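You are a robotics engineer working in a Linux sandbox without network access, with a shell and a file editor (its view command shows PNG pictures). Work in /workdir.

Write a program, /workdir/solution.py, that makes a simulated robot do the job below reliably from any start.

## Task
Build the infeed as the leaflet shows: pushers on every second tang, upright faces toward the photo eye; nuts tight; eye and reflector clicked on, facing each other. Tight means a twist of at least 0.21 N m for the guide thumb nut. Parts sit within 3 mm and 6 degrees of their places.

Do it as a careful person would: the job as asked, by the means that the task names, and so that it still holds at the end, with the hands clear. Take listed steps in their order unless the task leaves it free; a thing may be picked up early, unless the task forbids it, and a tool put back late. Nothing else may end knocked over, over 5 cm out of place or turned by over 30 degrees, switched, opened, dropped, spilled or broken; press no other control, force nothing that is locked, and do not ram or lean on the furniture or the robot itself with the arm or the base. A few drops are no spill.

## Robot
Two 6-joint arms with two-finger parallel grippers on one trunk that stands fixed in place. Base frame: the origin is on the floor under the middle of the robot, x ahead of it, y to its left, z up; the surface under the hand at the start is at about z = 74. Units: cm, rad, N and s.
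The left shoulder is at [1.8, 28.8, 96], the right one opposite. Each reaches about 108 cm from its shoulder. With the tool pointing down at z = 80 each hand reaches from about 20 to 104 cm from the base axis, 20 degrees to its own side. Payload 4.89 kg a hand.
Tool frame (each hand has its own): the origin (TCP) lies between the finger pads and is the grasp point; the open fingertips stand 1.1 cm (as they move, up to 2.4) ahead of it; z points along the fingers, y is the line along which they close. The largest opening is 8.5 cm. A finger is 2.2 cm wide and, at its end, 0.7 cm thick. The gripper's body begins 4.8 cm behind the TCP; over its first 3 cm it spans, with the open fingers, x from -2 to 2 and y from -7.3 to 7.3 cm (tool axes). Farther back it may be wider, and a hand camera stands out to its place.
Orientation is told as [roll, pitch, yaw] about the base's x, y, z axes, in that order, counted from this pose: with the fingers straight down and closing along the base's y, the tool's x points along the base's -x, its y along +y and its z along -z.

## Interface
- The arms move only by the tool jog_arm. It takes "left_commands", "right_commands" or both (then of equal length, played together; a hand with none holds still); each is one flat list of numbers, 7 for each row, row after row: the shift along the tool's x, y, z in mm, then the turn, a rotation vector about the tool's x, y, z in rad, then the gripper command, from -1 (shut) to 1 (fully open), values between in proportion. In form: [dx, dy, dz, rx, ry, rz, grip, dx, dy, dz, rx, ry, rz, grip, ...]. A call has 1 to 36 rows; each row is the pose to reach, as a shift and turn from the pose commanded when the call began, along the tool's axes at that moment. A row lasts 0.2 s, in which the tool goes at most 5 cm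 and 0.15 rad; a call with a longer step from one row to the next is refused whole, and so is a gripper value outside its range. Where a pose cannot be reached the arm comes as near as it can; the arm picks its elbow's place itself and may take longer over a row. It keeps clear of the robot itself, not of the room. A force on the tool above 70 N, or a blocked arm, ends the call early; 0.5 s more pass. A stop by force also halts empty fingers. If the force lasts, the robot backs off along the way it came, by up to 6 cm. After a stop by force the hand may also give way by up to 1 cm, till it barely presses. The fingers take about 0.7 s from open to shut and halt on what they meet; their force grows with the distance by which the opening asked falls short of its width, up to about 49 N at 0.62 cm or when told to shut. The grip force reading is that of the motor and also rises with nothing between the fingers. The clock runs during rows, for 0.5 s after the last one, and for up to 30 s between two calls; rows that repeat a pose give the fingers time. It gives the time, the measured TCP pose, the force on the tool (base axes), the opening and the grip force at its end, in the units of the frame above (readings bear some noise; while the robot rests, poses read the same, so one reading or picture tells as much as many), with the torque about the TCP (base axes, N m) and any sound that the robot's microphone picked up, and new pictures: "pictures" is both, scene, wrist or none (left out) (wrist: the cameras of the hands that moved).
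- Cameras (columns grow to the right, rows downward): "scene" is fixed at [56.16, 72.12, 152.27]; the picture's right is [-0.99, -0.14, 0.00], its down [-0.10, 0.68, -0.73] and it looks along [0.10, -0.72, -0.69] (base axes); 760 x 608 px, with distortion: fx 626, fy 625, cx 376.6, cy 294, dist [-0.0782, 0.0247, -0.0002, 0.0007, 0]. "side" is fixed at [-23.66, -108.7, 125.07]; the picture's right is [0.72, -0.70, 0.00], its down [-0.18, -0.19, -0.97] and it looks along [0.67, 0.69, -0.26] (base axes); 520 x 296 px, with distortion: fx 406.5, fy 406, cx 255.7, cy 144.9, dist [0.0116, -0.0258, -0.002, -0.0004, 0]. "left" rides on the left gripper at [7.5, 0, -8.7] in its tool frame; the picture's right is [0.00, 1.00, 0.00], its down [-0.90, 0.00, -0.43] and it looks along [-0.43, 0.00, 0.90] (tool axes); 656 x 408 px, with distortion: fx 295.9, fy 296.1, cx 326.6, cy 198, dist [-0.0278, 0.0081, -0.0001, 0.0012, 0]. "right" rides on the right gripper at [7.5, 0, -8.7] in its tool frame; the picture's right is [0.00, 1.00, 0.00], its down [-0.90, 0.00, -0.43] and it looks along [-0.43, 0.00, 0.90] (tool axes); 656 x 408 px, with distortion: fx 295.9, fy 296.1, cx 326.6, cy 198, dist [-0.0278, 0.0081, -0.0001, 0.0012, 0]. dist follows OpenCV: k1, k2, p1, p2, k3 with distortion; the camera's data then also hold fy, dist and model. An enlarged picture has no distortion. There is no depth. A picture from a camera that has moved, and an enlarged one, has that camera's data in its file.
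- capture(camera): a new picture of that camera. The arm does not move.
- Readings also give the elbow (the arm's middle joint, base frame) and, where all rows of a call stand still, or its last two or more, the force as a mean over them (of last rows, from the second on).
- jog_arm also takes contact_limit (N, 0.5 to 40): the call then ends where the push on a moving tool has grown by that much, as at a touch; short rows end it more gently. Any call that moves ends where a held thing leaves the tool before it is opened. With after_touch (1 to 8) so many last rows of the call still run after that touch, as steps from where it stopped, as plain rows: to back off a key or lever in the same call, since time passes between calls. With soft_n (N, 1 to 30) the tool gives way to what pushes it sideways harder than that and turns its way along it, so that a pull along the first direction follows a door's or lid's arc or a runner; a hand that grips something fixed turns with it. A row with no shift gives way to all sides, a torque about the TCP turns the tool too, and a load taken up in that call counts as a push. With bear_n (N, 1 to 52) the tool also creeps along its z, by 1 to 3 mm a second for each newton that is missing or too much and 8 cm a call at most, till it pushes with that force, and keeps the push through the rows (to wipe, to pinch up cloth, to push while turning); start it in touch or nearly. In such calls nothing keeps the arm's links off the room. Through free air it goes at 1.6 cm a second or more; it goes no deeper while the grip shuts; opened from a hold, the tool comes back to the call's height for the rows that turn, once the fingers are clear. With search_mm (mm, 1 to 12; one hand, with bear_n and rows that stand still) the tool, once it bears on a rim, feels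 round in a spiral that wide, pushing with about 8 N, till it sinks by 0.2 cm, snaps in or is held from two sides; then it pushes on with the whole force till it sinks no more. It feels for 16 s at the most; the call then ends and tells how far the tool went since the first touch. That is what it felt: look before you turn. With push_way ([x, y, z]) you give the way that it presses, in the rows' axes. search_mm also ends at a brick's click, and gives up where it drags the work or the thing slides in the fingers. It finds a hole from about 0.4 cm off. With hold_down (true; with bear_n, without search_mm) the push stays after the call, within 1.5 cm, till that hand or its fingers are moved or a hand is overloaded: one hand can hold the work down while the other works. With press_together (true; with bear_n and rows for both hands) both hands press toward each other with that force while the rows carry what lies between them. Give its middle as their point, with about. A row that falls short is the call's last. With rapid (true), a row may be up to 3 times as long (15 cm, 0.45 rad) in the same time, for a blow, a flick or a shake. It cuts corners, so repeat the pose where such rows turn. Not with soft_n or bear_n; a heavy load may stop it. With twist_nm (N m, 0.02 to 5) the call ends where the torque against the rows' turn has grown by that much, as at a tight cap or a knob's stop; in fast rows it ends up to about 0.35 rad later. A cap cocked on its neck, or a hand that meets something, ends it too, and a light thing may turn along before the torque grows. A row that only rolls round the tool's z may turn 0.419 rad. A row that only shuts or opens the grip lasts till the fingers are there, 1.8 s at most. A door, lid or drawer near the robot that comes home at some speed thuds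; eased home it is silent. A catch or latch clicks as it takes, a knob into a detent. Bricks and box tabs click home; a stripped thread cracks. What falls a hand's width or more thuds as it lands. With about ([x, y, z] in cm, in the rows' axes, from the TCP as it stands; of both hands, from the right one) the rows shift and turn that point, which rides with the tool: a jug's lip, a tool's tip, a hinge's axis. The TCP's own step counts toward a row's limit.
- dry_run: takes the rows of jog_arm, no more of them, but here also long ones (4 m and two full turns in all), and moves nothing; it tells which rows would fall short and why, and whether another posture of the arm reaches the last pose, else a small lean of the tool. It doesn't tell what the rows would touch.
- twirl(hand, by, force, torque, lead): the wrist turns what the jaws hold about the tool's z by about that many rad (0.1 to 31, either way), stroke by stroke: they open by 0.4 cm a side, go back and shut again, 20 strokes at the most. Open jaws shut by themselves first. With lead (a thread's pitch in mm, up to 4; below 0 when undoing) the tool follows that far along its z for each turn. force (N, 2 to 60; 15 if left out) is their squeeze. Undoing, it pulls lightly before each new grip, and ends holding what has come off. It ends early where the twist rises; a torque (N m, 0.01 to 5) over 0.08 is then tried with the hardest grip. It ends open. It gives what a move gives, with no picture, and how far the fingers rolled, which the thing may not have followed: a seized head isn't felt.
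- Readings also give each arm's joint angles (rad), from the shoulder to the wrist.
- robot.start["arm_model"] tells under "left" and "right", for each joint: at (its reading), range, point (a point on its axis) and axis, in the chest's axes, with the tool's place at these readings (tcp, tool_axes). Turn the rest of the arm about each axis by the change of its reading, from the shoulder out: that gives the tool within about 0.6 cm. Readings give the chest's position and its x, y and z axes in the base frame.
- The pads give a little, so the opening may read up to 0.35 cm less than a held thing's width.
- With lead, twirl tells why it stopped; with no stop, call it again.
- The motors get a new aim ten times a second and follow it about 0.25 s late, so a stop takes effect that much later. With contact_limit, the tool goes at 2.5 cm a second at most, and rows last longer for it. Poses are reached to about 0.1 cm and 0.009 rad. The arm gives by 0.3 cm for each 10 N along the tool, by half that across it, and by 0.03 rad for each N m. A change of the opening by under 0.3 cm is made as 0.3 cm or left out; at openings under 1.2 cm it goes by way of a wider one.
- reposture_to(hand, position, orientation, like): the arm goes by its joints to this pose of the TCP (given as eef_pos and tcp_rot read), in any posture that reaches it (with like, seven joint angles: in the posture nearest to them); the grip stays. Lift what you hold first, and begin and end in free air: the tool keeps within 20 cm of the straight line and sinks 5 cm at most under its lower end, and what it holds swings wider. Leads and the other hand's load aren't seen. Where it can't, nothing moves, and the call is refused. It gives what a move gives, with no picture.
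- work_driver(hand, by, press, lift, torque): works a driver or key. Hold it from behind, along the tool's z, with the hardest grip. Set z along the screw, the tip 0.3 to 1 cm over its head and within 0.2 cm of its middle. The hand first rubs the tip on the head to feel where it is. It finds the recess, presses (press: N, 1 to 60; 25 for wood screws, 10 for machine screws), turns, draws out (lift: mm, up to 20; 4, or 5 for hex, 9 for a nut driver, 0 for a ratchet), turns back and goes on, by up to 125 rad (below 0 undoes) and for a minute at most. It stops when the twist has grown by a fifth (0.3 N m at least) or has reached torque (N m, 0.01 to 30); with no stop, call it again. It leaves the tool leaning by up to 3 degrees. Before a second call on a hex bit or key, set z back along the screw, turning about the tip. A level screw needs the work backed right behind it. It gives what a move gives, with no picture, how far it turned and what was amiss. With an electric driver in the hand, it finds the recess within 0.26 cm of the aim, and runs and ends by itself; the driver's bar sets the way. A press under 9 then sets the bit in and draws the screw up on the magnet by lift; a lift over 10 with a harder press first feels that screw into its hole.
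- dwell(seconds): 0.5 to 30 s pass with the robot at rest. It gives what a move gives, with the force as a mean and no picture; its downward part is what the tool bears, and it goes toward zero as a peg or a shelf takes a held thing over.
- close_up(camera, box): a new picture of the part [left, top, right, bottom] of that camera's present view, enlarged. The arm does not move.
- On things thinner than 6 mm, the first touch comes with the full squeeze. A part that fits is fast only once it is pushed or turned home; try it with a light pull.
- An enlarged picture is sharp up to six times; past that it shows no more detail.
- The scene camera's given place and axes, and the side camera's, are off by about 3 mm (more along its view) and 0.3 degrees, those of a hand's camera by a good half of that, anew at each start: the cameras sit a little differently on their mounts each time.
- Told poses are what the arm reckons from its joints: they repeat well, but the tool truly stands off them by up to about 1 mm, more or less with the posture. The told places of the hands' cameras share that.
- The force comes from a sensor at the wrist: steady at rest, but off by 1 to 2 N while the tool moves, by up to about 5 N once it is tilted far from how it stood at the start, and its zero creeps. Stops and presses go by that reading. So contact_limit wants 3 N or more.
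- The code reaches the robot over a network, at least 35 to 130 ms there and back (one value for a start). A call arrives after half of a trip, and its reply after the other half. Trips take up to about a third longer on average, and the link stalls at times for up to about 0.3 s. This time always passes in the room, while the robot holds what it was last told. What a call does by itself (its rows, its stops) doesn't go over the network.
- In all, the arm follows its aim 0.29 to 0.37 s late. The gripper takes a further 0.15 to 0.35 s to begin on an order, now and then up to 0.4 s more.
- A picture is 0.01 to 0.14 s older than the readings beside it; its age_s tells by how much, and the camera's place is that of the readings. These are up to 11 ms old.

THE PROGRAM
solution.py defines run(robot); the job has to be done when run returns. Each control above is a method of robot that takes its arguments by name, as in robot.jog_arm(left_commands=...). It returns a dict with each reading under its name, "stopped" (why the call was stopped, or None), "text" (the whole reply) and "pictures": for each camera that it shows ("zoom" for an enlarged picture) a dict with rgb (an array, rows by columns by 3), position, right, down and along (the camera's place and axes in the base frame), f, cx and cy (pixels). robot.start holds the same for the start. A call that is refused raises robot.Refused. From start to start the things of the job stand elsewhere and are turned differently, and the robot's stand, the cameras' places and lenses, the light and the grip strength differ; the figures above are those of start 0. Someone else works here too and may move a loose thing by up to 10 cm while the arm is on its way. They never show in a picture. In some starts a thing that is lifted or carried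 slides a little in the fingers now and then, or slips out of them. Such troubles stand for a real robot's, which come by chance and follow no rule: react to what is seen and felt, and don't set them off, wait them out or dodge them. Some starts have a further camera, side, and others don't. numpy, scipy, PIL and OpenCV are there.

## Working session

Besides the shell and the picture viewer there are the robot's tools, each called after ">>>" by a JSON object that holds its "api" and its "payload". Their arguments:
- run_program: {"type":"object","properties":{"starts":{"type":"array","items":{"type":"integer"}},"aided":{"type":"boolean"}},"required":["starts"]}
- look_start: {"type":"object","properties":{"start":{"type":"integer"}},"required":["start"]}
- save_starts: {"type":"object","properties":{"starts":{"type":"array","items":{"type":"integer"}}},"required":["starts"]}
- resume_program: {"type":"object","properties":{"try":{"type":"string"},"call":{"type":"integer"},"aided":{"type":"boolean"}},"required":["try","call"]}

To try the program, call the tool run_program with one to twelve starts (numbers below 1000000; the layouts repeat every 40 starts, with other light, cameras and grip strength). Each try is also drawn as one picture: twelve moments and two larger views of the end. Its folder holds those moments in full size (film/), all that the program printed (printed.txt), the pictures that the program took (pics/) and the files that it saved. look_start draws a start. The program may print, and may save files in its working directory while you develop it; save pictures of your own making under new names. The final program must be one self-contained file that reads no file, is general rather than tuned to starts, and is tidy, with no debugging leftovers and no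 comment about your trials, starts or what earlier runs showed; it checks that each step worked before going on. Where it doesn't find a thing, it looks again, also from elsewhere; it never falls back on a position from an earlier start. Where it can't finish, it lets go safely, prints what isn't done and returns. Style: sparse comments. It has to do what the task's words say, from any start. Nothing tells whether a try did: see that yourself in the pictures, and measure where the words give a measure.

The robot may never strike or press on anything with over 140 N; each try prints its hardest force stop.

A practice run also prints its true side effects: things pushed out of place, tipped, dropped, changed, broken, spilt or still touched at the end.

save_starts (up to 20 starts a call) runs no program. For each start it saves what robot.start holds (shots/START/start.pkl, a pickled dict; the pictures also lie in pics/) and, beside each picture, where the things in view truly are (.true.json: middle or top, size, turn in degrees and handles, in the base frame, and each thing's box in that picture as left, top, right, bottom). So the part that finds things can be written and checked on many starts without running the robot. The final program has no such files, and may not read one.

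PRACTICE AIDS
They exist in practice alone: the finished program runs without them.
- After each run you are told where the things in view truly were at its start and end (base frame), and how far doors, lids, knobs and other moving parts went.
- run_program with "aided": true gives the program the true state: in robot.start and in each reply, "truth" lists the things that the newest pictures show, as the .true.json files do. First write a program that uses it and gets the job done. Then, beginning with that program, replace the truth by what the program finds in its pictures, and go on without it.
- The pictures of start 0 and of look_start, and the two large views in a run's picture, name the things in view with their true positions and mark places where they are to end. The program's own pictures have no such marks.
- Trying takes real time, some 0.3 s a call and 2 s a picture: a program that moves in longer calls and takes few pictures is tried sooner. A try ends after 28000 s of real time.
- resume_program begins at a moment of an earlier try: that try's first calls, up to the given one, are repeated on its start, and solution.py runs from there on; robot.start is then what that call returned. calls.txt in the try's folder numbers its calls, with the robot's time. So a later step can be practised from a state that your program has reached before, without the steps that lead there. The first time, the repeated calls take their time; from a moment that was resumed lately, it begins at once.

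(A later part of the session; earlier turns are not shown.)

```bash
cd /workdir && cat dev/a_geom.py dev/b_shape.py dev/c_parts.py dev/d_kin.py dev/e_fit.py
```

```text
"""Builds the infeed: pushers, wear strips, side guides, thumb nuts, photo eye and reflector.

Lengths are in cm, poses are 4 x 4 matrices in the base frame.
"""
import functools
import itertools

import cv2
import numpy as np
from scipy import ndimage
from scipy.spatial import ConvexHull
from scipy.spatial.transform import Rotation

HANDS = ("left", "right")
X, Y, Z = np.eye(3)
TOOL_DOWN = np.diag([-1.0, 1.0, -1.0])
TABLE = 74.0
OPEN = 8.5


# ---------------------------------------------------------------- geometry

def rot(vector):
    return cv2.Rodrigues(np.asarray(vector, float))[0]


def rotvec(matrix):
    return Rotation.from_matrix(matrix[:3, :3]).as_rotvec()


def pose(place=(0, 0, 0), turn=None):
    T = np.eye(4)
    T[:3, 3] = place
    if turn is not None:
        T[:3, :3] = turn
    return T


def inv(T):
    return pose(-T[:3, :3].T @ T[:3, 3], T[:3, :3].T)


def apply(T, points):
    return np.asarray(points, float) @ T[:3, :3].T + T[:3, 3]


def shifted(T, by):
    return pose(T[:3, 3] + by, T[:3, :3])


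def unit(v):
    return v / (np.linalg.norm(v, axis=-1, keepdims=True) + 1e-12)


def wrap(angle):
    return (angle + np.pi) % (2 * np.pi) - np.pi


def heading(v):
    return np.arctan2(v[1], v[0])


def lean_between(a, b):
    """Rotation vector of the shortest turn from direction a to direction b."""
    axis = np.cross(a, b)
    return unit(axis) * np.arctan2(np.linalg.norm(axis), a @ b)


def tool_turn(yaw, lean=(0, 0, 0)):
    return rot(lean) @ rot(Z * yaw) @ TOOL_DOWN


def yaw_and_lean(T):
    lean = lean_between(-Z, T[:3, 2])
    return heading(-(rot(-lean) @ T[:3, 0])), lean


# ---------------------------------------------------------------- shapes

class Shape:
    """Convex prisms with points sampled along their edges."""

    def __init__(self, spacing):
        self.spacing = spacing
        self.planes, self.boxes, self.solids, self.samples = [], [], [], []

    def edge(self, a, b, face, other, weight, outline_only=False):
        length = np.linalg.norm(b - a)
        count, weight = int(length / self.spacing + 0.637) or 1, weight * (0.3 if length > 20 else 1)
        for t in (np.arange(count) + 0.5) / count:
            self.samples.append([*(a + t * (b - a)), *unit(b - a), *face, *other, weight, outline_only])

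    def prism(self, outline, low, high, frame=np.eye(4), weight=1.0, smooth=False, open_foot=False):
        outline = np.asarray(outline, float)
        foot, top = (apply(frame, np.c_[outline, np.full(len(outline), z)]) for z in (low, high))
        up = frame[:3, 2]
        sides = unit(np.cross(np.roll(foot, -1, 0) - foot, up))
        for i in range(len(outline) if weight else 0):
            self.edge(top[i - 1], top[i], up, sides[i - 1], weight)
            self.edge(foot[i], top[i], sides[i - 1], sides[i], weight, smooth)
            if not open_foot:
                self.edge(foot[i - 1], foot[i], -up, sides[i - 1], weight)
        normals = np.vstack([sides, up, -up])
        self.planes.append(np.c_[normals, np.sum(normals * np.vstack([foot, top[0], foot[0]]), 1)])
        self.solids.append(np.vstack([foot, top]))
        least, most = np.r_[outline.min(0), low], np.r_[outline.max(0), high]
        self.boxes.append((frame @ pose((least + most) / 2), (most - least) / 2))
        return self

    def box(self, xs, ys, zs, **options):
        (x0, x1), (y0, y1) = sorted(xs), sorted(ys)
        return self.prism([(x0, y0), (x1, y0), (x1, y1), (x0, y1)], *zs, **options)

    def rod(self, x, y, radius, zs, sides=24, **options):
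        turns = np.arange(sides) * 2 * np.pi / sides
        self.prism(np.c_[np.cos(turns), np.sin(turns)] * radius + [x, y], *zs, smooth=True, **options)
        if radius > 1:
            frame, half = self.boxes.pop()
            self.boxes += [(frame @ pose(turn=rot(Z * k * np.pi / 4)), half * [1, 0.41, 1]) for k in range(4)]
        return self

    def mark(self, corners, normal, weight=1.0):
        corners = np.asarray(corners, float)
        for a, b in zip(np.roll(corners, 1, 0), corners):
            self.edge(a, b, normal, normal, weight)
        return self

    def ring(self, centre, radius, normal=Z, weight=1.0):
        turns = np.arange(24) * np.pi / 12
        return self.mark(np.c_[np.cos(turns), np.sin(turns), 0 * turns] * radius + centre, normal, weight)

    def done(self):
        table = np.array(self.samples).reshape(-1, 14)
        self.points, self.tangents, self.faces, self.others = (table[:, i:i + 3] for i in (0, 3, 6, 9))
        self.weights, self.outline_only = table[:, 12], table[:, 13] > 0
        self.corners = np.vstack(self.solids)
        self.middle = (self.corners.min(0) + self.corners.max(0)) / 2
        self.radius = np.linalg.norm(self.corners - self.middle, axis=1).max()
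        self.frames = np.array([frame for frame, _ in self.boxes])
        self.halves = np.array([half for _, half in self.boxes])
        return self

    def hits(self, T, eye, points, grow=0.0):
        """For each solid and each ray from the eye through a point: where it enters, as a share of the way there."""
        eye, points = apply(inv(T), eye), apply(inv(T), points)
        entries = np.full((len(self.planes), len(points)), np.inf)
        rays = points - eye
        near = np.linalg.norm(np.cross(unit(rays), self.middle - eye), axis=1) < self.radius + 2 * grow
        for entry, planes in zip(entries, self.planes if near.any() else ()):
            rate = rays[near] @ planes[:, :3].T
            t = (planes[:, 3] + grow - planes[:, :3] @ eye) / np.where(rate == 0, 1e-12, rate)
            enter = np.maximum(np.where(rate < 0, t, -np.inf).max(1), 0)
            entry[near] = np.where(enter < np.where(rate >= 0, t, np.inf).min(1), enter, np.inf)
        return entries

    def hides(self, T, eye, points, grow=0.0):
        return self.hits(T, eye, points, grow).min(0) < 1


# ---------------------------------------------------------------- the kit
# Conveyor frame: origin on the deck at the middle tang, x toward the photo eye, y toward the eye's side.
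# Part frames: origin under the socket or between the holes, z up as built, x the way the part faces.

DECK = 4.4
TANG_PITCH = 3.81
STUD = np.array([8.5, 3.5, 2.6])
PEG = np.array([16.2, 4.0, 2.5])
ACROSS_Y = pose(turn=rot(X * np.pi / 2))
ALONG_X = pose(turn=np.column_stack([Y, Z, X]))
HALF_TURN = pose(turn=rot(Z * np.pi))
SIGNS = ((1, 1), (-1, 1), (-1, -1), (1, -1))


def rectangle(x, y, z, half_x, half_y):
    return [(x + i * half_x, y + j * half_y, z) for i, j in SIGNS]


def conveyor_shape():
    shape = Shape(0.25)
    for side in (1, -1):
        y = side * PEG[1]
        shape.box((-14.42, 17.9), (side * 1.03, side * 5.97), (-2.5, 0), weight=0.4)
        shape.box((PEG[0] - 1.07, PEG[0] + 1.07), (y - 1.08, y + 1.08), (0, 1.26))
        shape.box((PEG[0] - 0.42, PEG[0] + 0.42), (y - 0.42, y + 0.42), (1.26, PEG[2] - 0.1), weight=0)
        shape.mark(rectangle(PEG[0], y, PEG[2], 0.3, 0.3), Z, 2)
    for i, j in SIGNS:
        shape.rod(i * STUD[0], j * STUD[1], 0.4, (0, STUD[2] - 0.1), sides=8, weight=0)
        shape.ring(STUD * [i, j, 1], 0.3)
    for x in np.arange(-3, 4) * TANG_PITCH:
        shape.mark(rectangle(x, 0, -0.22, 1.19, 0.8), Z)
        shape.box((x - 0.5, x + 0.5), (-0.2, 0.2), (-0.22, 1.22), weight=0.5)
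        shape.mark(rectangle(x, 0, 1.41, 0.4, 0.1), Z)
    shape.box((-14.4, 17.9), (-1.03, 1.03), (-2.5, -0.3), weight=0)
    for x in (-10.9, 14.4):
        shape.box((x - 1.5, x + 1.5), (-5.5, 5.5), (-DECK, -2.5), weight=0)
        shape.box((x - 1.5, x + 1.5), (-8.6, 8.6), (-DECK, 0.4 - DECK), weight=0)
        for y in (-7.3, 7.3):
            shape.rod(x, y, 0.8, (-DECK, 1.1 - DECK), sides=8, weight=0)
    return shape.done()


def leaflet_shape():
    sheet = pose((0, -9.4, 0.2), rot(-X * 0.5))
    shape = Shape(1.0).box((-21, 21), (0, 0.2), (0, 30), frame=sheet)
    shape.box((-21, 21), (-9.2, 9.65), (0, 0.3), weight=0)
    return shape.box((-15, 15), (0.3, 10), (6, 28), frame=sheet, weight=0).done()


def finger_reach(gap):
    """How far the fingertips stand ahead of the TCP."""
    return np.sqrt(5.75 ** 2 - (gap / 2 - 0.565) ** 2) - 3.33


@functools.lru_cache(maxsize=None)
def gripper_shape(gap, whole=True):
    tip, inner = finger_reach(gap), gap / 2
    shape = Shape(1.0)
    stairs = ((1.1, 0, 0.72, 0, 1), (1.1, 0, 1.38, 0.7, 4), (1.9, 0, 2.0, 3.9, 4.6), (1.9, 1, 3.3, 4.5, 5.6),
              (1.9, 2, min(4.7, 7.3 - inner), 5.6, 7.3))
    for side, (wide, within, without, near, far) in itertools.product((1, -1), stairs):
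        ys = side * (max(inner - within, min(inner, 0.8)) - 0.2 * (not whole)), side * (inner + without)
        shape.box((-wide, wide), ys, (tip - far, tip - near), weight=0)
    shape.box((-2, 2), (-6.1 - 0.14 * gap, 6.1 + 0.14 * gap), (-9.5, -4.8), weight=0)
    if whole:
        shape.box((-5.6, 3.8), (-4.3, 4.3), (-21, -7.8), weight=0)
        shape.box((-6.5, 6.5), (-6.5, 6.5), (-30, -18), weight=0)
        shape.box((3.8, 9.8), (-2.2, 2.2), (-12.2, -8.9), weight=0)
    return shape.done()


class Kind:
    """One sort of part.

    paint, painted: its telling colour, and which of its solids have it.
    grips: closing axis, width, a point between the faces, and how far past it the fingertips go.
    rests: the direction that points down as it may lie, and how many turns it then is from upright.
    """

    def __init__(self, name, shape, paint, painted, grips, rests, twins=(), turned=False):
        self.name, self.shape, self.paint, self.painted, self.grips = name, shape.done(), paint, painted, grips
        self.twins, self.turned = [np.eye(4), *twins], turned
        self.long = self.shape.radius > 10
        self.rests = [(unit(np.array(down, float)), turns) for down, turns in rests]

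    def lying(self, down, place, yaw):
        """Its pose on the table with its middle over `place`."""
        turn = rot(Z * yaw) @ (rot(lean_between(down, -Z)) if down[2] < 0.999 else rot(X * np.pi))
        middle = turn @ self.shape.middle
        return pose((place[0] - middle[0], place[1] - middle[1], TABLE - (self.shape.corners @ turn[2]).min()), turn)

    def rest(self, T):
        return max(self.rests, key=lambda rest: -rest[0] @ T[2, :3])


CONVEYOR, LEAFLET = conveyor_shape(), leaflet_shape()
PUSHER = Kind(
    "pusher",
    Shape(0.15).prism([(-1.08, 0), (1.08, 0), (1.08, 4.56), (0.49, 4.56), (-1.08, 2.12)], -0.79, 0.79, ACROSS_Y),
    "warm", [0], [(Y, 1.6, (0, 0, 2.1), 0.5), (X, 2.2, (0, 0, 1.2), 0.7)],
    [(-Z, 0), (Y, 1), (-Y, 1), (X, 1), (-X, 1), ((-2.44, 0, 1.57), 2)])
STRIP = Kind(
    "wear strip",
    Shape(0.3).box((-13.48, 13.48), (-2.39, 2.39), (0, 1.19)).ring((8.5, 0, 1.19), 0.6).ring((-8.5, 0, 1.19), 0.6),
    "green", [0], [(Y, 4.8, (0, 0, 0.6), 0.3)], [(-Z, 0)], [HALF_TURN])
GUIDE = Kind(
    "side guide",
    Shape(0.3).box((-13.5, 13.5), (-1.25, 1.37), (0, 0.37)).box((-13.5, 13.5), (1.37, 1.74), (0, 2.05))
    .ring((8.5, 0, 0.37), 0.5).ring((-8.5, 0, 0.37), 0.5),
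    "pale", [0, 1], [(Y, 0.4, (0, 1.555, 1.3), 0.55)], [(-Z, 0)])
NUT = Kind(
    "thumb nut",
    Shape(0.15).rod(0, 0, 1.39, (2.15, 3.18)).rod(0, 0, 0.79, (0, 2.15)).ring((0, 0, 3.18), 0.48),
    "dark", [0, 1], [(Y, 2.8, (0, 0, 2.65), 0.55)], [(-Z, 0), ((2.15, 0, -0.6), 1), (X, 1), (Z, 2)], turned=True)
EYE = Kind(
    "photo eye",
    Shape(0.15).box((-1.19, 1.19), (-1.18, 1.18), (0, 3.59)).rod(0, 2.35, 0.72, (1.19, 1.6), frame=ALONG_X, weight=2)
    .rod(0, 2.57, 0.36, (-1.98, -1.19), frame=ALONG_X, weight=2).mark(rectangle(0, 0, 0, 0.56, 0.56), -Z, 2),
    "blue", [0],
    [(Y, 2.4, (0, 0, 2.0), 0.6), (X, 3.6, (-0.19, 0, 2.5), 0.6), (Z, 3.6, (0, 0, 1.8), 0.6)],
    [(Y, 1), (-Y, 1), (-Z, 0), (Z, 2), ((1.63, 0, -0.41), 1), ((-2.21, 0, -0.79), 1)])
REFLECTOR = Kind(
    "reflector",
    Shape(0.15).box((-0.88, 0.88), (-1.19, 1.19), (0, 3.59)).box((0.88, 1.23), (-0.99, 0.99), (1.21, 3.38), weight=2)
    .mark(rectangle(0, 0, 0, 0.56, 0.56), -Z, 2),
    "warm", [1],
    [(Y, 2.4, (0, 0, 2.0), 0.6), (X, 2.15, (0.18, 0, 2.3), 0.6), (Z, 3.6, (0, 0, 1.8), 0.6)],
    [(-X, 1), (-Z, 0), (Y, 1), (-Y, 1), (X, 1), (Z, 2)])
KIT = {PUSHER: 4, STRIP: 2, GUIDE: 2, NUT: 4, EYE: 1, REFLECTOR: 1}


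# ---------------------------------------------------------------- arm kinematics

class Kinematics:
    """Closed-form reach and wrist angle of one arm, in its elbow-up posture."""

    def __init__(self, start, hand):
        model = start["arm_model"][hand]
        point = np.array(model["point"]) + start["chest position"]
        axis = np.array(model["axis"])
        tcp = np.array(model["tcp"]) + start["chest position"]
        tool = np.array(model["tool_axes"])
        across = axis[1]

        def span(a, b):
            return np.linalg.norm(np.cross(a - b, across))

        self.base = point[0]
        self.side = (point[5] - point[0]) @ across
        self.upper, self.fore = span(point[3], point[1]), span(point[4], point[3])
        self.link = abs((point[6] - point[5]) @ axis[5])
        self.length = (tcp - point[5]) @ tool[2]
        self.limit = model["range"][6][1]

    def solve(self, T):
        """For one pose or a stack: spare reach in cm, the wrist's roll from its middle, and its bend from straight."""
        x, y, z, place = np.moveaxis(T[..., :3, :], -1, 0)
        centre = place - self.length * z - self.base
        radius = np.maximum(np.linalg.norm(centre[..., :2], axis=-1), abs(self.side) + 1e-6)
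        swing = np.arctan2(centre[..., 1], centre[..., 0]) - np.arcsin(self.side / radius)
        across = np.stack([-np.sin(swing), np.cos(swing), 0 * swing], -1)
        ahead = np.cross(z, across)
        stretch = np.linalg.norm(centre - self.link * unit(ahead) - self.side * across, axis=-1)
        roll = np.arctan2(np.sum(ahead * y, -1), -np.sum(ahead * x, -1))
        return np.minimum(self.upper + self.fore - stretch, stretch - 25), -roll, np.linalg.norm(ahead, axis=-1)

    def spare(self, T):
        """Spare reach in cm; negative where the arm cannot take the pose."""
        spare, roll, bend = self.solve(T)
        return np.where((np.abs(roll) < self.limit - 0.15) & (bend > 0.4), spare, -10.0)


# ---------------------------------------------------------------- fitting shapes to pictures

class View:
    """A picture with its camera, and what the grippers may hide in it."""

    def __init__(self, picture, correction=np.eye(4)):
        self.rgb = picture["rgb"].astype(np.float32)
        axes = np.column_stack([picture["right"], picture["down"], picture["along"]])
        self.told = pose(picture["position"], Rotation.from_matrix(axes).as_matrix())
        self.T = self.told @ correction
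        self.focal = np.array([picture["f"], picture.get("fy", picture["f"])])
        self.centre = np.array([picture["cx"], picture["cy"]])
        self.dist = np.array(picture.get("dist", np.zeros(5)), float)
        self.size = np.array(self.rgb.shape[1::-1])
        self.blockers = []

    def pixels(self, local):
        x, y = np.moveaxis(local[..., :2] / np.maximum(local[..., 2:], 0.05), -1, 0)
        k1, k2, p1, p2, k3 = self.dist
        r2 = np.minimum(x * x + y * y, 4.0)
        gain = 1 + r2 * (k1 + r2 * (k2 + r2 * k3))
        bent = [x * gain + 2 * p1 * x * y + p2 * (r2 + 2 * x * x), y * gain + p1 * (r2 + 2 * y * y) + 2 * p2 * x * y]
        return np.stack(bent, -1) * self.focal + self.centre

    def project(self, points):
        return self.pixels(apply(inv(self.T), points))

    def ground(self, pixels, height):
        """Where the rays through these pixels meet a level plane."""
        lens = np.array([[self.focal[0], 0, self.centre[0]], [0, self.focal[1], self.centre[1]], [0, 0, 1]])
        flat = cv2.undistortPoints(np.asarray(pixels, float).reshape(-1, 1, 2), lens, self.dist)[:, 0]
        rays = np.c_[flat, np.ones(len(flat))] @ self.T[:3, :3].T
        return self.T[:3, 3] + rays * (height - self.T[2, 3]) / np.minimum(rays[:, 2:], -1e-3)

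    def sample(self, pixels, image=None):
        pixels = np.asarray(pixels, np.float32)
        return cv2.remap(self.rgb if image is None else image, pixels[..., 0], pixels[..., 1], cv2.INTER_LINEAR,
                         borderMode=cv2.BORDER_REPLICATE)

    def sees(self, points, others=(), margin=3):
        local = apply(inv(self.T), points)
        pixels = self.pixels(local)
        seen = np.all((pixels > margin) & (pixels < self.size - 1 - margin), -1) & (local[..., 2] > 2)
        for shape, T in [*self.blockers, *others]:
            if seen.any():
                seen[seen] = ~shape.hides(T, self.T[:3, 3], points[seen], 0.06)
        return seen


class Edges:
    """The contrast across each visible edge point of a shape, out to `reach` on either side."""

    def __init__(self, view, shape, T, reach, others=()):
        self.view = view
        eye = apply(inv(T), view.T[:3, 3])
        sight = unit(eye - shape.points)
        facing = np.sum(sight * shape.faces, 1), np.sum(sight * shape.others, 1)
        most, least = np.maximum(*facing), np.minimum(*facing)
        keep = np.where(shape.outline_only, (most > 0) & (least <= 0), most > 0.03)
        keep &= np.abs(np.sum(sight * shape.tangents, 1)) < 0.95
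        lifted = apply(T, shape.points + 0.08 * unit(shape.faces + shape.others))
        keep[keep] = view.sees(lifted[keep], others)
        keep[keep] = ~shape.hides(T, view.T[:3, 3], lifted[keep])
        self.count = int(keep.sum())
        if not self.count:
            return
        self.points, self.weights = shape.points[keep], shape.weights[keep]
        local = apply(inv(view.T) @ T, self.points)
        self.scale = view.focal[0] / np.median(local[:, 2])
        self.start = view.pixels(local)
        along = unit(view.project(apply(T, self.points + 0.01 * shape.tangents[keep])) - self.start)
        self.across = along[:, ::-1] * [1, -1]
        self.span = int(reach * self.scale) + 4
        steps = np.arange(-self.span - 1, self.span + 2)
        line = self.start[:, None] + steps[:, None] * self.across[:, None]
        profile = sum(view.sample(line + s * along[:, None]) for s in (-2, -1, 0, 1, 2)) / 5
        profile = ndimage.gaussian_filter1d(profile, 0.7, axis=1, mode="nearest")
        self.slope = np.linalg.norm(profile[:, 2:] - profile[:, :-2], axis=2)
        contrast = self.slope / (np.linalg.norm(profile[:, 1:-1], axis=2) + 50)
        peak = self.slope >= ndimage.maximum_filter1d(self.slope, 3, axis=1)
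        peak[:, [0, -1]] = False
        self.strength = peak * contrast ** 2 / (contrast ** 2 + 0.07 ** 2)

    def offsets(self, T, camera=None):
        moved = self.view.pixels(apply(inv(self.view.T if camera is None else camera) @ T, self.points))
        return np.sum((moved - self.start) * self.across, 1)

    def nearest(self, expected, width):
        """Sub-pixel offset and weight of the best edge near each expected offset."""
        steps = np.arange(-self.span, self.span + 1)
        merit = self.strength * np.sqrt(self.slope) * np.exp(-0.5 * ((steps - expected[:, None]) / width) ** 2)
        rows, best = np.arange(self.count), np.clip(merit.argmax(1), 1, 2 * self.span - 1)
        a, b, c = (self.slope[rows, best + i] for i in (-1, 0, 1))
        fine = np.clip(0.5 * (c - a) / np.maximum(2 * b - a - c, 1e-6), -0.5, 0.5)
        return steps[best] + fine, self.strength[rows, best] * self.weights


def robust_solve(groups, predict, prior, widths=(0.06, 0.04, 0.03)):
    """Parameters that bring predict(edges, parameters) onto the edges found; `prior` holds their spreads."""
    values = np.zeros(len(prior))
    step = np.eye(len(prior)) * 1e-4
    for width in widths:
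        found = [g.nearest(predict(g, values), max(width * g.scale, 1.0)) for g in groups]
        for _ in range(3):
            normal = np.diag(1 / np.square(prior))
            pull = -normal @ values
            for g, (target, weight) in zip(groups, found):
                now = predict(g, values)
                slopes = np.stack([predict(g, values + s) - now for s in step], 1) / 1e-4
                spread = max(width * g.scale / 2, 0.5)
                weight = weight / (1 + ((target - now) / spread) ** 2) / (4 * spread ** 2)
                normal += slopes.T @ (slopes * weight[:, None])
                pull += slopes.T @ (weight * (target - now))
            values = values + np.linalg.solve(normal, pull)
    return values


def agreement(groups, T):
    """Share of the visible edge points that lie on an edge of the picture."""
    hit = total = 0.0
    for g in groups:
        now = g.offsets(T)
        width = max(0.04 * g.scale, 1.0)
        target, weight = g.nearest(now, width)
        hit += np.sum(weight * np.exp(-0.5 * ((target - now) / width) ** 2))
        total += g.weights.sum()
    return hit / max(total, 1e-9)


def fit(views, shape, T, freedom, others=(), frame=None):
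    """Moves a shape from T onto its edges in the views. Gives the pose, the agreement and the number of points.

    `freedom` is how far it may shift along and turn about the axes of `frame` (level, at its middle, if left out).
    """
    freedom = np.asarray(freedom, float)
    free = np.flatnonzero(freedom)
    frame = pose(apply(T, shape.middle)) if frame is None else frame
    lever = np.where(free < 3, 1.0, shape.radius)

    def moved(T, values):
        twist = np.zeros(6)
        twist[free] = values
        return frame @ pose(twist[:3], rot(twist[3:])) @ inv(frame) @ T

    def look(T, reach):
        return [g for g in (Edges(view, shape, T, reach, others) for view in views) if g.count]

    span = freedom[free] * lever
    for _ in range(2):
        groups = look(T, np.linalg.norm(span))
        if not groups:
            return T, 0.0, 0
        pitch = max(np.sort(span)[-3:].max() / 7, 0.03)
        axes = [np.arange(-int(s / pitch), int(s / pitch) + 1) * pitch for s in span]
        grid = np.stack(np.meshgrid(*axes), -1).reshape(-1, len(free)) / lever
        score = -0.01 * np.linalg.norm(grid / freedom[free], axis=1) * sum(g.weights.sum() for g in groups)
        for g in groups:
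            slopes = np.stack([g.offsets(moved(T, s)) for s in np.eye(len(free)) * 1e-3], 1) / 1e-3
            blur = max(0.6 * pitch * g.scale, 0.8)
            soft = np.minimum(ndimage.gaussian_filter1d(g.strength, blur, axis=1) * blur * 2.5,
                              ndimage.maximum_filter1d(g.strength, 2 * int(2 * blur) + 1, axis=1))
            index = np.clip(np.rint(grid @ slopes.T).astype(int) + g.span, 0, 2 * g.span)
            score += soft[np.arange(g.count), index] @ g.weights
        T = moved(T, grid[score.argmax()])
        if pitch < 0.07:
            break
        span = np.minimum(span, 1.5 * pitch)
    groups = look(T, 0.15)
    if not groups:
        return T, 0.0, 0
    T = moved(T, robust_solve(groups, lambda g, values: g.offsets(moved(T, values)), freedom[free] / 2))
    return T, agreement(groups, T), sum(g.count for g in groups)


def calibrate(looks, shape, T):
    """The error of a hand camera's mount, from two sets of pictures of a level shape at opposite turns of the hand."""
    places = [fit(views, shape, T, (0.8, 0.8, 0.5, 0, 0, 0))[0][:3, 3] for views in looks]
    T = pose([*np.mean(places, 0)[:2], T[2, 3]], T[:3, :3])
    correction = pose(np.mean([(T[:3, 3] - place) @ views[0].told[:3, :3] for place, views in zip(places, looks)], 0))
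    views = sum(looks, [])
    prior = [0.2, 0.2, 0.2, 0.003, 0.003, 0.003, 0.5, 0.5, 0.02]

    def placed(values):
        return pose(T[:3, 3] + [*values[6:8], 0], rot(Z * values[8]) @ T[:3, :3])

    def predict(edges, values):
        return edges.offsets(placed(values), edges.view.T @ pose(values[:3], rot(values[3:6])))

    for width in (0.15, 0.08, 0.05):
        for view in views:
            view.T = view.told @ correction
        groups = [g for g in (Edges(view, shape, T, 2 * width) for view in views) if g.count]
        values = robust_solve(groups, predict, prior, (width, 0.7 * width))
        T, correction = placed(values), correction @ pose(values[:3], rot(values[3:6]))
    for view in views:
        view.T = view.told @ correction
    return correction, T, agreement([g for g in (Edges(view, shape, T, 0.1) for view in views) if g.count], T)
```

```bash
cd /workdir && cat dev/f_scene.py dev/g_robot.py
```

```text
# ---------------------------------------------------------------- finding things

class Part:
    def __init__(self, kind, T, score=0.0):
        self.kind, self.T, self.score = kind, T, score

    @property
    def body(self):
        return self.kind.shape, self.T

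    @property
    def middle(self):
        return apply(self.T, self.kind.shape.middle)


def cover(view, bodies, grow=0):
    """The pixels that these shapes take up."""
    mask = np.zeros(view.size[::-1], np.uint8)
    for shape, T in bodies:
        to_camera = inv(view.T) @ T
        for solid in shape.solids:
            local = apply(to_camera, solid)
            if local[:, 2].min() > 0.5:
                cv2.fillConvexPoly(mask, cv2.convexHull(np.rint(view.pixels(local)).astype(np.int32)), 1)
    return cv2.dilate(mask, np.ones((2 * grow + 1,) * 2, np.uint8)) > 0


def has_paint(name, rgb, bench):
    """Tells the colours of the kit apart, relative to the colour of the bench."""
    relative = (rgb + 4) / (bench + 4)
    r, g, b = np.moveaxis(relative, -1, 0)
    most, least = np.maximum(np.maximum(r, g), b), np.minimum(np.minimum(r, g), b)
    if name == "warm":
        return (r > 1.9 * g) & (r > 2.2 * b) & (r > 0.45)
    if name == "green":
        return (g > 1.5 * r) & (g > 1.3 * b) & (g > 0.2)
    if name == "blue":
        return (b > 2.0 * r) & (b > 1.25 * g) & (b > 0.3)
    if name == "pale":
        return (least > 1.3) & (most < 1.6 * least)
    return np.maximum(g, b) < (0.6 if name == "black" else 1.1)


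def disc(radius):
    return cv2.getStructuringElement(cv2.MORPH_ELLIPSE, (2 * int(radius) + 1,) * 2)


def best_place(views, inside, outside, places):
    """Of these (x, y, yaw), the one where the inside points look brightest against the outside points."""
    total = np.zeros(len(places))
    cos, sin = np.cos(places[:, 2:]), np.sin(places[:, 2:])
    points = np.vstack([inside, outside])
    world = np.stack([places[:, :1] + cos * points[:, 0] - sin * points[:, 1],
                      places[:, 1:2] + sin * points[:, 0] + cos * points[:, 1], 0 * cos + points[:, 2]], -1)
    for view in views:
        light = np.log(cv2.GaussianBlur(view.rgb.min(2), (0, 0), 1.5) + 20)
        light[cover(view, view.blockers, 3)] = np.nan
        light[[0, -1]] = light[:, [0, -1]] = np.nan
        for i in range(0, len(places), 5000):
            values = view.sample(view.project(world[i:i + 5000]), light)
            total[i:i + 5000] += np.nansum(np.clip(values[:, :len(inside)] - values[:, len(inside):], -0.3, 0.7), 1)
    return places[total.argmax()]


def grid_of(*axes):
    return np.stack(np.meshgrid(*axes, indexing="ij"), -1).reshape(-1, len(axes))


class Scene:
    """Where the conveyor, the leaflet and the parts are."""

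    def __init__(self):
        self.conveyor = self.leaflet = self.bench = None
        self.loose, self.built = [], []

    def bodies(self, without=None, sure=False, away_from=None):
        fixed = [(shape, T) for shape, T in ((CONVEYOR, self.conveyor), (LEAFLET, self.leaflet)) if T is not None]
        loose = [part for part in self.loose if (not sure or part.score > 0.88 or part.kind.long)
                 and (away_from is None or np.linalg.norm((part.middle - away_from)[:2]) > 2.2)]
        return fixed + [part.body for part in loose + self.built if part is not without]

    def on_bench(self, points, margin=0.0):
        local = apply(inv(self.conveyor), points)
        return (np.abs(local[..., 0] - 1.7) < 65 - margin) & (np.abs(local[..., 1] - 8.2) < 35 - margin)

    def find_conveyor(self, views):
        pairs = [((x, s * a), (x, s * b)) for x in np.linspace(-13, 14, 7) for s in (1, -1)
                 for a, b in ((2, 0.6), (5.2, 6.9))]
        pairs += [((a, y), (b, y)) for y in (-5, -2.2, 2.2, 5) for a, b in ((-13.6, -15.4), (14.2, 18.8))]
        pairs += [((14.0, y), (16.4, y)) for y in (-4, 4)] * 3
        inside, outside = (np.c_[side, np.full(len(side), TABLE + DECK)] for side in np.swapaxes(pairs, 0, 1))
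        place = best_place(views, inside, outside, grid_of(np.arange(58, 98, 0.8), np.arange(-30, 42, 0.8),
                                                           np.arange(-0.15, 0.16, 0.075) - np.pi / 2))
        place = best_place(views, inside, outside, place + grid_of(np.arange(-1, 1.1, 0.25), np.arange(-3, 3.1, 0.25),
                                                                   np.arange(-0.06, 0.07, 0.02)))
        T = pose((*place[:2], TABLE + DECK), rot(Z * place[2]))
        T, score, _ = fit(views, CONVEYOR, T, (0.6, 1.2, 0, 0, 0, 0.03))
        self.conveyor = T if score > 0.4 else None
        return self.conveyor is not None

    def find_leaflet(self, views):
        pairs = [((x, 1.0), (x, -1.5)) for x in np.linspace(-20, 20, 11)]
        pairs += [((s * 20.2, up), (s * 22.5, up)) for up in (1, 3, 6, 10, 15) for s in (1, -1)]
        inside, outside = (np.c_[side[:, 0], side[:, 1] * 0.48 - 9.4, side[:, 1] * 0.88 + TABLE]
                           for side in np.swapaxes(pairs, 0, 1))
        around = grid_of(np.arange(16, 38, 0.8), np.arange(-16, 20, 1.0), np.arange(-0.28, 0.29, 0.035))
        place = best_place(views, inside, outside, around + [*self.conveyor[:2, 3], heading(self.conveyor[:, 0])])
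        T = pose((*place[:2], TABLE), rot(Z * place[2]))
        self.leaflet = fit(views, LEAFLET, T, (0.8, 0.8, 0, 0, 0, 0.03), self.bodies())[0]

    def open_bench(self, view, bodies, grow=2):
        """The pixels that show the bench or something not yet known on it."""
        columns, rows = np.arange(0, view.size[0] + 7, 8), np.arange(0, view.size[1] + 7, 8)
        local = apply(inv(self.conveyor), view.ground(grid_of(rows, columns)[:, ::-1], TABLE + 1))
        depth = np.minimum(64.3 - np.abs(local[:, 0] - 1.7), 35 - np.abs(local[:, 1] - 8)).reshape(len(rows), -1)
        pixels = grid_of(np.arange(view.size[1]), np.arange(view.size[0]))[:, ::-1].reshape(*view.size[::-1], 2)
        inside = view.sample(pixels / 8, np.clip(depth, -20, 20).astype(np.float32)) > 0
        return inside & ~cover(view, view.blockers, 4) & ~cover(view, bodies, grow)

    def colours(self, view, part, others):
        """For rays that should meet the coloured faces of a part: whether the picture has that colour there."""
        shape, eye = part.kind.shape, view.T[:3, 3]
        steps = np.linspace(-0.9, 0.9, 7)
        inner = apply(part.T, shape.middle + grid_of(steps, steps, steps) * np.ptp(shape.corners, axis=0) / 2)
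        entries = shape.hits(part.T, eye, inner)
        met = np.isfinite(entries.min(0)) & np.isin(entries.argmin(0), part.kind.painted)
        points = eye + (inner[met] - eye) * (entries.min(0)[met, None] - 0.005)
        points = points[view.sees(points, others)]
        if not len(points):
            return np.zeros(0, bool)
        rgb = view.sample(view.project(points)[None])[0]
        matches = has_paint(part.kind.paint, rgb, self.bench)
        relative = rgb / self.bench
        glare = (relative.min(1) > 0.75) & (relative.min(1) + relative.max(1) > 2.3)
        return matches[matches | ~glare]

    def nearest_views(self, views, part, others, share=0.25):
        spots = apply(part.T, part.kind.shape.corners * 0.5 + part.kind.shape.middle * 0.5)
        if part.kind.long:
            spots = apply(part.T, part.kind.shape.points[::9])
        views = [view for view in views if view.sees(spots, others).mean() > share]
        return sorted(views, key=lambda view: np.linalg.norm(view.T[:3, 3] - part.middle) / view.focal[0])[:4]

    def settle(self, views, part, reach, others):
        """Fits a part that lies on something level. Its score is 0 unless edges and colour bear it out."""
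        kind = part.kind
        turn = 0 if kind.turned and abs(part.T[2, 2]) > 0.99 else min(reach / kind.shape.radius, 0.25)
        T, score, count = fit(views, kind.shape, part.T, (reach, reach, 0, 0, 0, turn), others)
        found = Part(kind, T)
        if count > 0.1 * len(kind.shape.points):
            matches = np.concatenate([self.colours(view, found, others) for view in views])
            share = (matches.sum() + 8) / (len(matches) + 10)
            if score > 0.4 and share > (0.3 if kind is GUIDE else 0.7):
                found.score = score + 0.3 * share
        return found

    def reconsider(self, views, part, others):
        """Of all the ways in which a part may lie at its spot, the one that fits the pictures best."""
        kind, pixel = part.kind, views[-1].project(part.middle)
        bearing = heading(part.T[:, 2 if abs(part.T[2, 2]) < 0.7 else 0])
        found = [part]
        for (down, _), quarter in itertools.product(kind.rests, range(4)):
            T = kind.lying(down, (0, 0), 0)
            place = views[-1].ground([pixel], apply(T, kind.shape.middle)[2])[0]
            T = kind.lying(down, place, bearing - heading(T[:, 2 if abs(T[2, 2]) < 0.7 else 0]) + quarter * np.pi / 2)
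            found.append(self.settle(views, Part(kind, T), 0.6, others))
        return max(found, key=lambda other: other.score + 0.02 * (other is part))

    def admit(self, part):
        """Lists a part unless a better one takes up its place."""
        rivals = [other for other in self.loose if np.linalg.norm(other.middle - part.middle) < 1.8]
        if part.score > max([0.6] + [other.score for other in rivals]):
            self.loose = [other for other in self.loose if other not in rivals] + [part]

    def guesses(self, view, kind, blob, free, rests):
        """Poses of a small part that fill a blob of its colour, best first."""
        rows, columns = np.nonzero(blob)
        centre = np.array([columns.mean(), rows.mean()])
        pad = int(4 * view.focal[0] / np.linalg.norm(view.ground([centre], TABLE)[0] - view.T[:3, 3]))
        corner = np.maximum(centre.astype(int) - pad, 0)
        window = np.s_[corner[1]:int(centre[1]) + pad, corner[0]:int(centre[0]) + pad]
        found = []
        for down, _ in rests:
            for yaw in np.arange(1 if kind.turned and abs(down[2]) > 0.99 else 24) * np.pi / 12:
                height, aim = apply(kind.lying(down, (0, 0), yaw), kind.shape.middle)[2], centre
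                for _ in range(3):
                    T = kind.lying(down, view.ground([aim], height)[0], yaw)
                    shown = np.zeros(free[window].shape, np.uint8)
                    for i in kind.painted:
                        outline = np.rint((view.project(apply(T, kind.shape.solids[i])) - corner) * 4)
                        cv2.fillConvexPoly(shown, cv2.convexHull(outline.astype(np.int32)), 1, shift=2)
                    shown = (shown > 0) & free[window]
                    if not shown.any():
                        break
                    aim = aim + centre - corner - np.argwhere(shown).mean(0)[::-1]
                else:
                    found.append((np.sum(shown & blob[window]) / np.sum(shown | blob[window]), T))
        return [T for overlap, T in sorted(found, key=lambda guess: -guess[0]) if overlap > 0.55]

    def blobs(self, views, paint):
        """Patches of a colour that a small part on the bench might make, largest first."""
        found = []
        for view in views:
            free = ~cover(view, view.blockers, 4) & ~cover(view, self.bodies(sure=True), 1)
            mask = has_paint(paint, cv2.GaussianBlur(view.rgb, (0, 0), 0.7), self.bench) & free
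            scale = view.focal[0] / (view.T[2, 3] - TABLE)
            mask = cv2.morphologyEx(mask.astype(np.uint8), cv2.MORPH_OPEN, disc((0.5 if paint == "black" else 0.2) * scale))
            count, labels, stats, centres = cv2.connectedComponentsWithStats(mask)
            for i in range(1, count):
                spot = view.ground([centres[i]], TABLE + 2)[0]
                ray = spot - view.T[:3, 3]
                area = stats[i, 4] * (ray @ view.T[:3, 2]) ** 3 / np.linalg.norm(ray) / view.focal[0] ** 2
                if 1.2 < area < 22 and self.on_bench(spot, -3):
                    found.append((stats[i, 4], view, labels == i, free, spot))
        return [blob[1:] for blob in sorted(found, key=lambda blob: -blob[0])]

    def find_small(self, views, paint, kinds, fallen=False):
        for view, blob, free, spot in self.blobs(views, paint):
            for kind in kinds:
                if np.sum(blob & cover(view, self.bodies(sure=True))) > 0.5 * blob.sum():
                    break
                tried = []
                for T in self.guesses(view, kind, blob, free, kind.rests[:None if fallen else 1 + (kind is EYE)]):
                    if len(tried) < 4 + 4 * fallen and all(np.linalg.norm(rotvec(inv(T) @ U)) > 0.4 for U in tried):
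                        tried.append(T)
                        others = self.bodies(away_from=spot)
                        near = self.nearest_views(views, Part(kind, T), others)
                        self.admit(self.settle(near, Part(kind, T), 0.35, others))

    def find_nuts(self, views):
        """An upright nut shows a black hole in an even, dark ring."""
        cell = 0.15
        xs, ys = np.arange(-29, 36, cell) + self.conveyor[0, 3], np.arange(-68, 65, cell) + self.conveyor[1, 3]
        plane = grid_of(xs, ys, [TABLE + 3.18]).reshape(len(xs), len(ys), 3)
        ring = disc(7) - np.pad(disc(4), 3)
        spots = []
        for view in views:
            grey = (view.rgb / self.bench).mean(2).astype(np.float32)
            grey[cover(view, view.blockers, 4) | cover(view, self.bodies(sure=True))] = 9
            grey[[0, -1]] = grey[:, [0, -1]] = 9
            level = np.log(cv2.GaussianBlur(view.sample(view.project(plane), grey), (0, 0), 0.7) + 0.05)
            depth = (cv2.erode(level, ring) - level) * (cv2.dilate(level, ring) < 0.3)
            peaks = np.argwhere((depth > 0.3) & (depth >= cv2.dilate(depth, disc(8))))
            spots += [(depth[i, j], plane[i, j]) for i, j in peaks]
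        tried = []
        for _, spot in sorted(spots, key=lambda spot: -spot[0])[:30]:
            if all(np.linalg.norm(spot - other) > 0.8 for other in tried):
                tried.append(spot)
                part, others = Part(NUT, NUT.lying(-Z, spot, 0)), self.bodies(away_from=spot)
                self.admit(self.settle(self.nearest_views(views, part, others), part, 0.3, others))

    def find_long(self, views, kind):
        cell = 0.4
        xs, ys = np.arange(-30, 46, cell) + self.conveyor[0, 3], np.arange(-70, 70, cell) + self.conveyor[1, 3]
        ground = grid_of(xs, ys, [TABLE + 1.0]).reshape(len(xs), len(ys), 3)
        votes, looks = np.zeros((2, len(xs), len(ys)), np.float32)
        for view in views:
            free = self.open_bench(view, self.bodies())
            free[[0, -1]] = free[:, [0, -1]] = False
            pixels = view.project(ground)
            looks += view.sample(pixels, free.astype(np.float32))
            votes += view.sample(pixels, (free & has_paint(kind.paint, view.rgb, self.bench)).astype(np.float32))
        evidence = (votes - 0.3 * looks) / np.maximum(looks, 1)
        half_width = np.ptp(kind.shape.corners[:, 1]) / 2
        offsets = grid_of(np.arange(-40, 41) * cell, np.arange(-40, 41) * cell).reshape(81, 81, 2)
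        yaws = np.arange(60) * np.pi / 60
        for _ in range(4):
            if np.sum(evidence > 0.2) * cell ** 2 < 15 or not self.lacks(kind):
                return
            scores = []
            for yaw in yaws:
                along, across = np.abs(np.moveaxis(offsets @ rot(Z * yaw)[:2, :2], -1, 0))
                inside = (along < 13.5) & (across < half_width)
                rim = (along < 15) & (across < half_width + 0.8) & ~inside
                scores.append(cv2.filter2D(evidence, -1, ((inside - 0.6 * rim) / inside.sum()).astype(np.float32)))
            k, i, j = np.unravel_index(np.argmax(scores), (len(yaws), len(xs), len(ys)))
            if scores[k][i, j] < 0.17:
                return
            others = self.bodies()
            for flip in (0, np.pi)[:3 - len(kind.twins)]:
                part = Part(kind, kind.lying(-Z, ground[i, j], yaws[k] + flip))
                self.admit(self.settle(self.nearest_views(views, part, others), part, 1.5, others))
            along, across = np.abs(np.moveaxis((ground - ground[i, j]) @ rot(Z * yaws[k]), -1, 0))[:2]
            evidence[(along < 14.5) & (across < half_width + 0.7)] = 0

    def lacks(self, kind):
        return sum(part.kind is kind and part.score > 0.72 for part in self.loose + self.built) < KIT[kind]

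    def observe(self, views, fallen=False):
        """Brings the list of loose parts up to date with wide pictures."""
        bare = [view.rgb[self.open_bench(view, self.bodies())][::7] for view in views]
        if sum(map(len, bare)) > 500:
            self.bench = np.median(np.vstack(bare), 0)
        for part in list(self.loose):
            others = self.bodies(part)
            near = self.nearest_views(views, part, others, 0.7)
            if near:
                self.loose.remove(part)
                self.admit(self.settle(near, part, 0.4, others))
        self.find_small(views, "blue", [EYE], fallen)
        self.find_small(views, "warm", [PUSHER, REFLECTOR], fallen)
        self.find_long(views, STRIP)
        self.find_long(views, GUIDE)
        self.find_nuts(views)
        if fallen and self.lacks(NUT):
            self.find_small(views, "black", [NUT], True)
        for kind, count in KIT.items():
            ranked = sorted((part for part in self.loose if part.kind is kind), key=lambda part: -part.score)
            for part in ranked[count - sum(part.kind is kind for part in self.built):]:
                self.loose.remove(part)


# ---------------------------------------------------------------- the arms

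class Trouble(Exception):
    """A step that did not work out."""


class Arm:
    """One arm with its gripper and camera."""

    def __init__(self, robot, hand, readings):
        self.robot, self.hand, self.readings = robot, hand, readings
        self.side = 1 if hand == "left" else -1
        self.kin = Kinematics(robot.start, hand)
        self.aim = self.tool = self.measured()
        self.opening = OPEN
        self.lens = View(robot.start["pictures"][hand])
        self.mount = inv(self.tool) @ self.lens.told
        self.correction = np.eye(4)

    def read(self, name):
        return self.readings[f"{self.hand}_{name}"]

    def measured(self):
        return pose(self.read("eef_pos"), Rotation.from_euler("xyz", self.read("tcp_rot")).as_matrix() @ TOOL_DOWN)

    @property
    def gap(self):
        return self.read("finger_gap")

    def call(self, control, aim=None, **arguments):
        """Runs a control and keeps track of the commanded pose, from which the next rows count."""
        reply = getattr(self.robot, control)(**arguments)
        self.readings.update(reply)
        tool = self.tool = self.measured()
        if aim is None or reply["stopped"]:
            self.aim = tool
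        else:
            shift = np.clip(aim[:3, 3] - tool[:3, 3], -0.07, 0.07)
            turn = np.clip(rotvec(aim[:3, :3] @ tool[:3, :3].T), -0.006, 0.006)
            self.aim = pose(tool[:3, 3] + shift, rot(turn) @ tool[:3, :3])
        return reply

    def line(self, A, B, step):
        """Poses from A to B, turning the way that the wrist's range allows."""
        (yaw, lean), (end_yaw, end_lean) = yaw_and_lean(A), yaw_and_lean(B)
        roll = self.kin.solve(B)[1] - self.kin.solve(A)[1]
        turn, tilt, shift = roll + wrap(end_yaw - yaw - roll), end_lean - lean, B[:3, 3] - A[:3, 3]
        count = int(max(np.linalg.norm(shift) / step, (abs(turn) + np.linalg.norm(tilt)) / 0.14)) + 1
        return [pose(A[:3, 3] + t * shift, tool_turn(yaw + t * turn, lean + t * tilt))
                for t in np.arange(1, count + 1) / count]

    def move(self, *goals, step=4.0, opening=None, hold=0, **options):
        """Goes through the goals in straight lines. Gives the reason if it was stopped."""
        if opening is not None:
            self.opening = opening
        path = [self.aim]
        for goal in goals:
            path += self.line(path[-1], goal, step)
        path = path[1:] + path[-1:] * hold
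        while path:
            rows = []
            while path and len(rows) < 36 * 7 and np.linalg.norm(rotvec(inv(self.aim) @ path[0])) < 2.9:
                aim = path.pop(0)
                row = inv(self.aim) @ aim
                rows += [*row[:3, 3] * 10, *rotvec(row), self.opening / OPEN * 2 - 1]
            stopped = self.call("jog_arm", aim, **{f"{self.hand}_commands": list(map(float, rows))}, **options)["stopped"]
            if stopped:
                return stopped
        return None

    def grip(self, opening):
        self.move(opening=opening, hold=2)

    def within_reach(self, T, spare=1.0):
        inward = unit((self.kin.base - T[:3, 3]) * [1, 1, 0])
        for _ in range(40):
            lack = spare - self.kin.solve(T)[0]
            if lack < 0.01:
                break
            T = shifted(T, min(lack, 1.0) * inward)
        return T

    def view(self, points=None, margin=0.8):
        """A picture from the hand's camera, enlarged round the points if there are any."""
        if points is None:
            reply = self.robot.capture(camera=self.hand)
        else:
            local = apply(inv(self.tool @ self.mount @ self.correction), points)
            pixels, size = self.lens.pixels(local), self.lens.size
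            border = margin * self.lens.focal[0] / np.median(local[:, 2])
            half = size / 2 * np.clip(np.max((np.ptp(pixels, axis=0) + 2 * border) / size), 1 / 5, 0.99)
            middle = np.clip((pixels.min(0) + pixels.max(0)) / 2, half, size - half)
            reply = self.robot.close_up(camera=self.hand, box=[*map(float, np.r_[middle - half, middle + half])])
        picture, = reply["pictures"].values()
        view = View(picture, self.correction)
        self.tool = view.told @ inv(self.mount)
        view.blockers = [(gripper_shape(round(min(self.gap, OPEN), 1), False), self.tool)]
        return view
```

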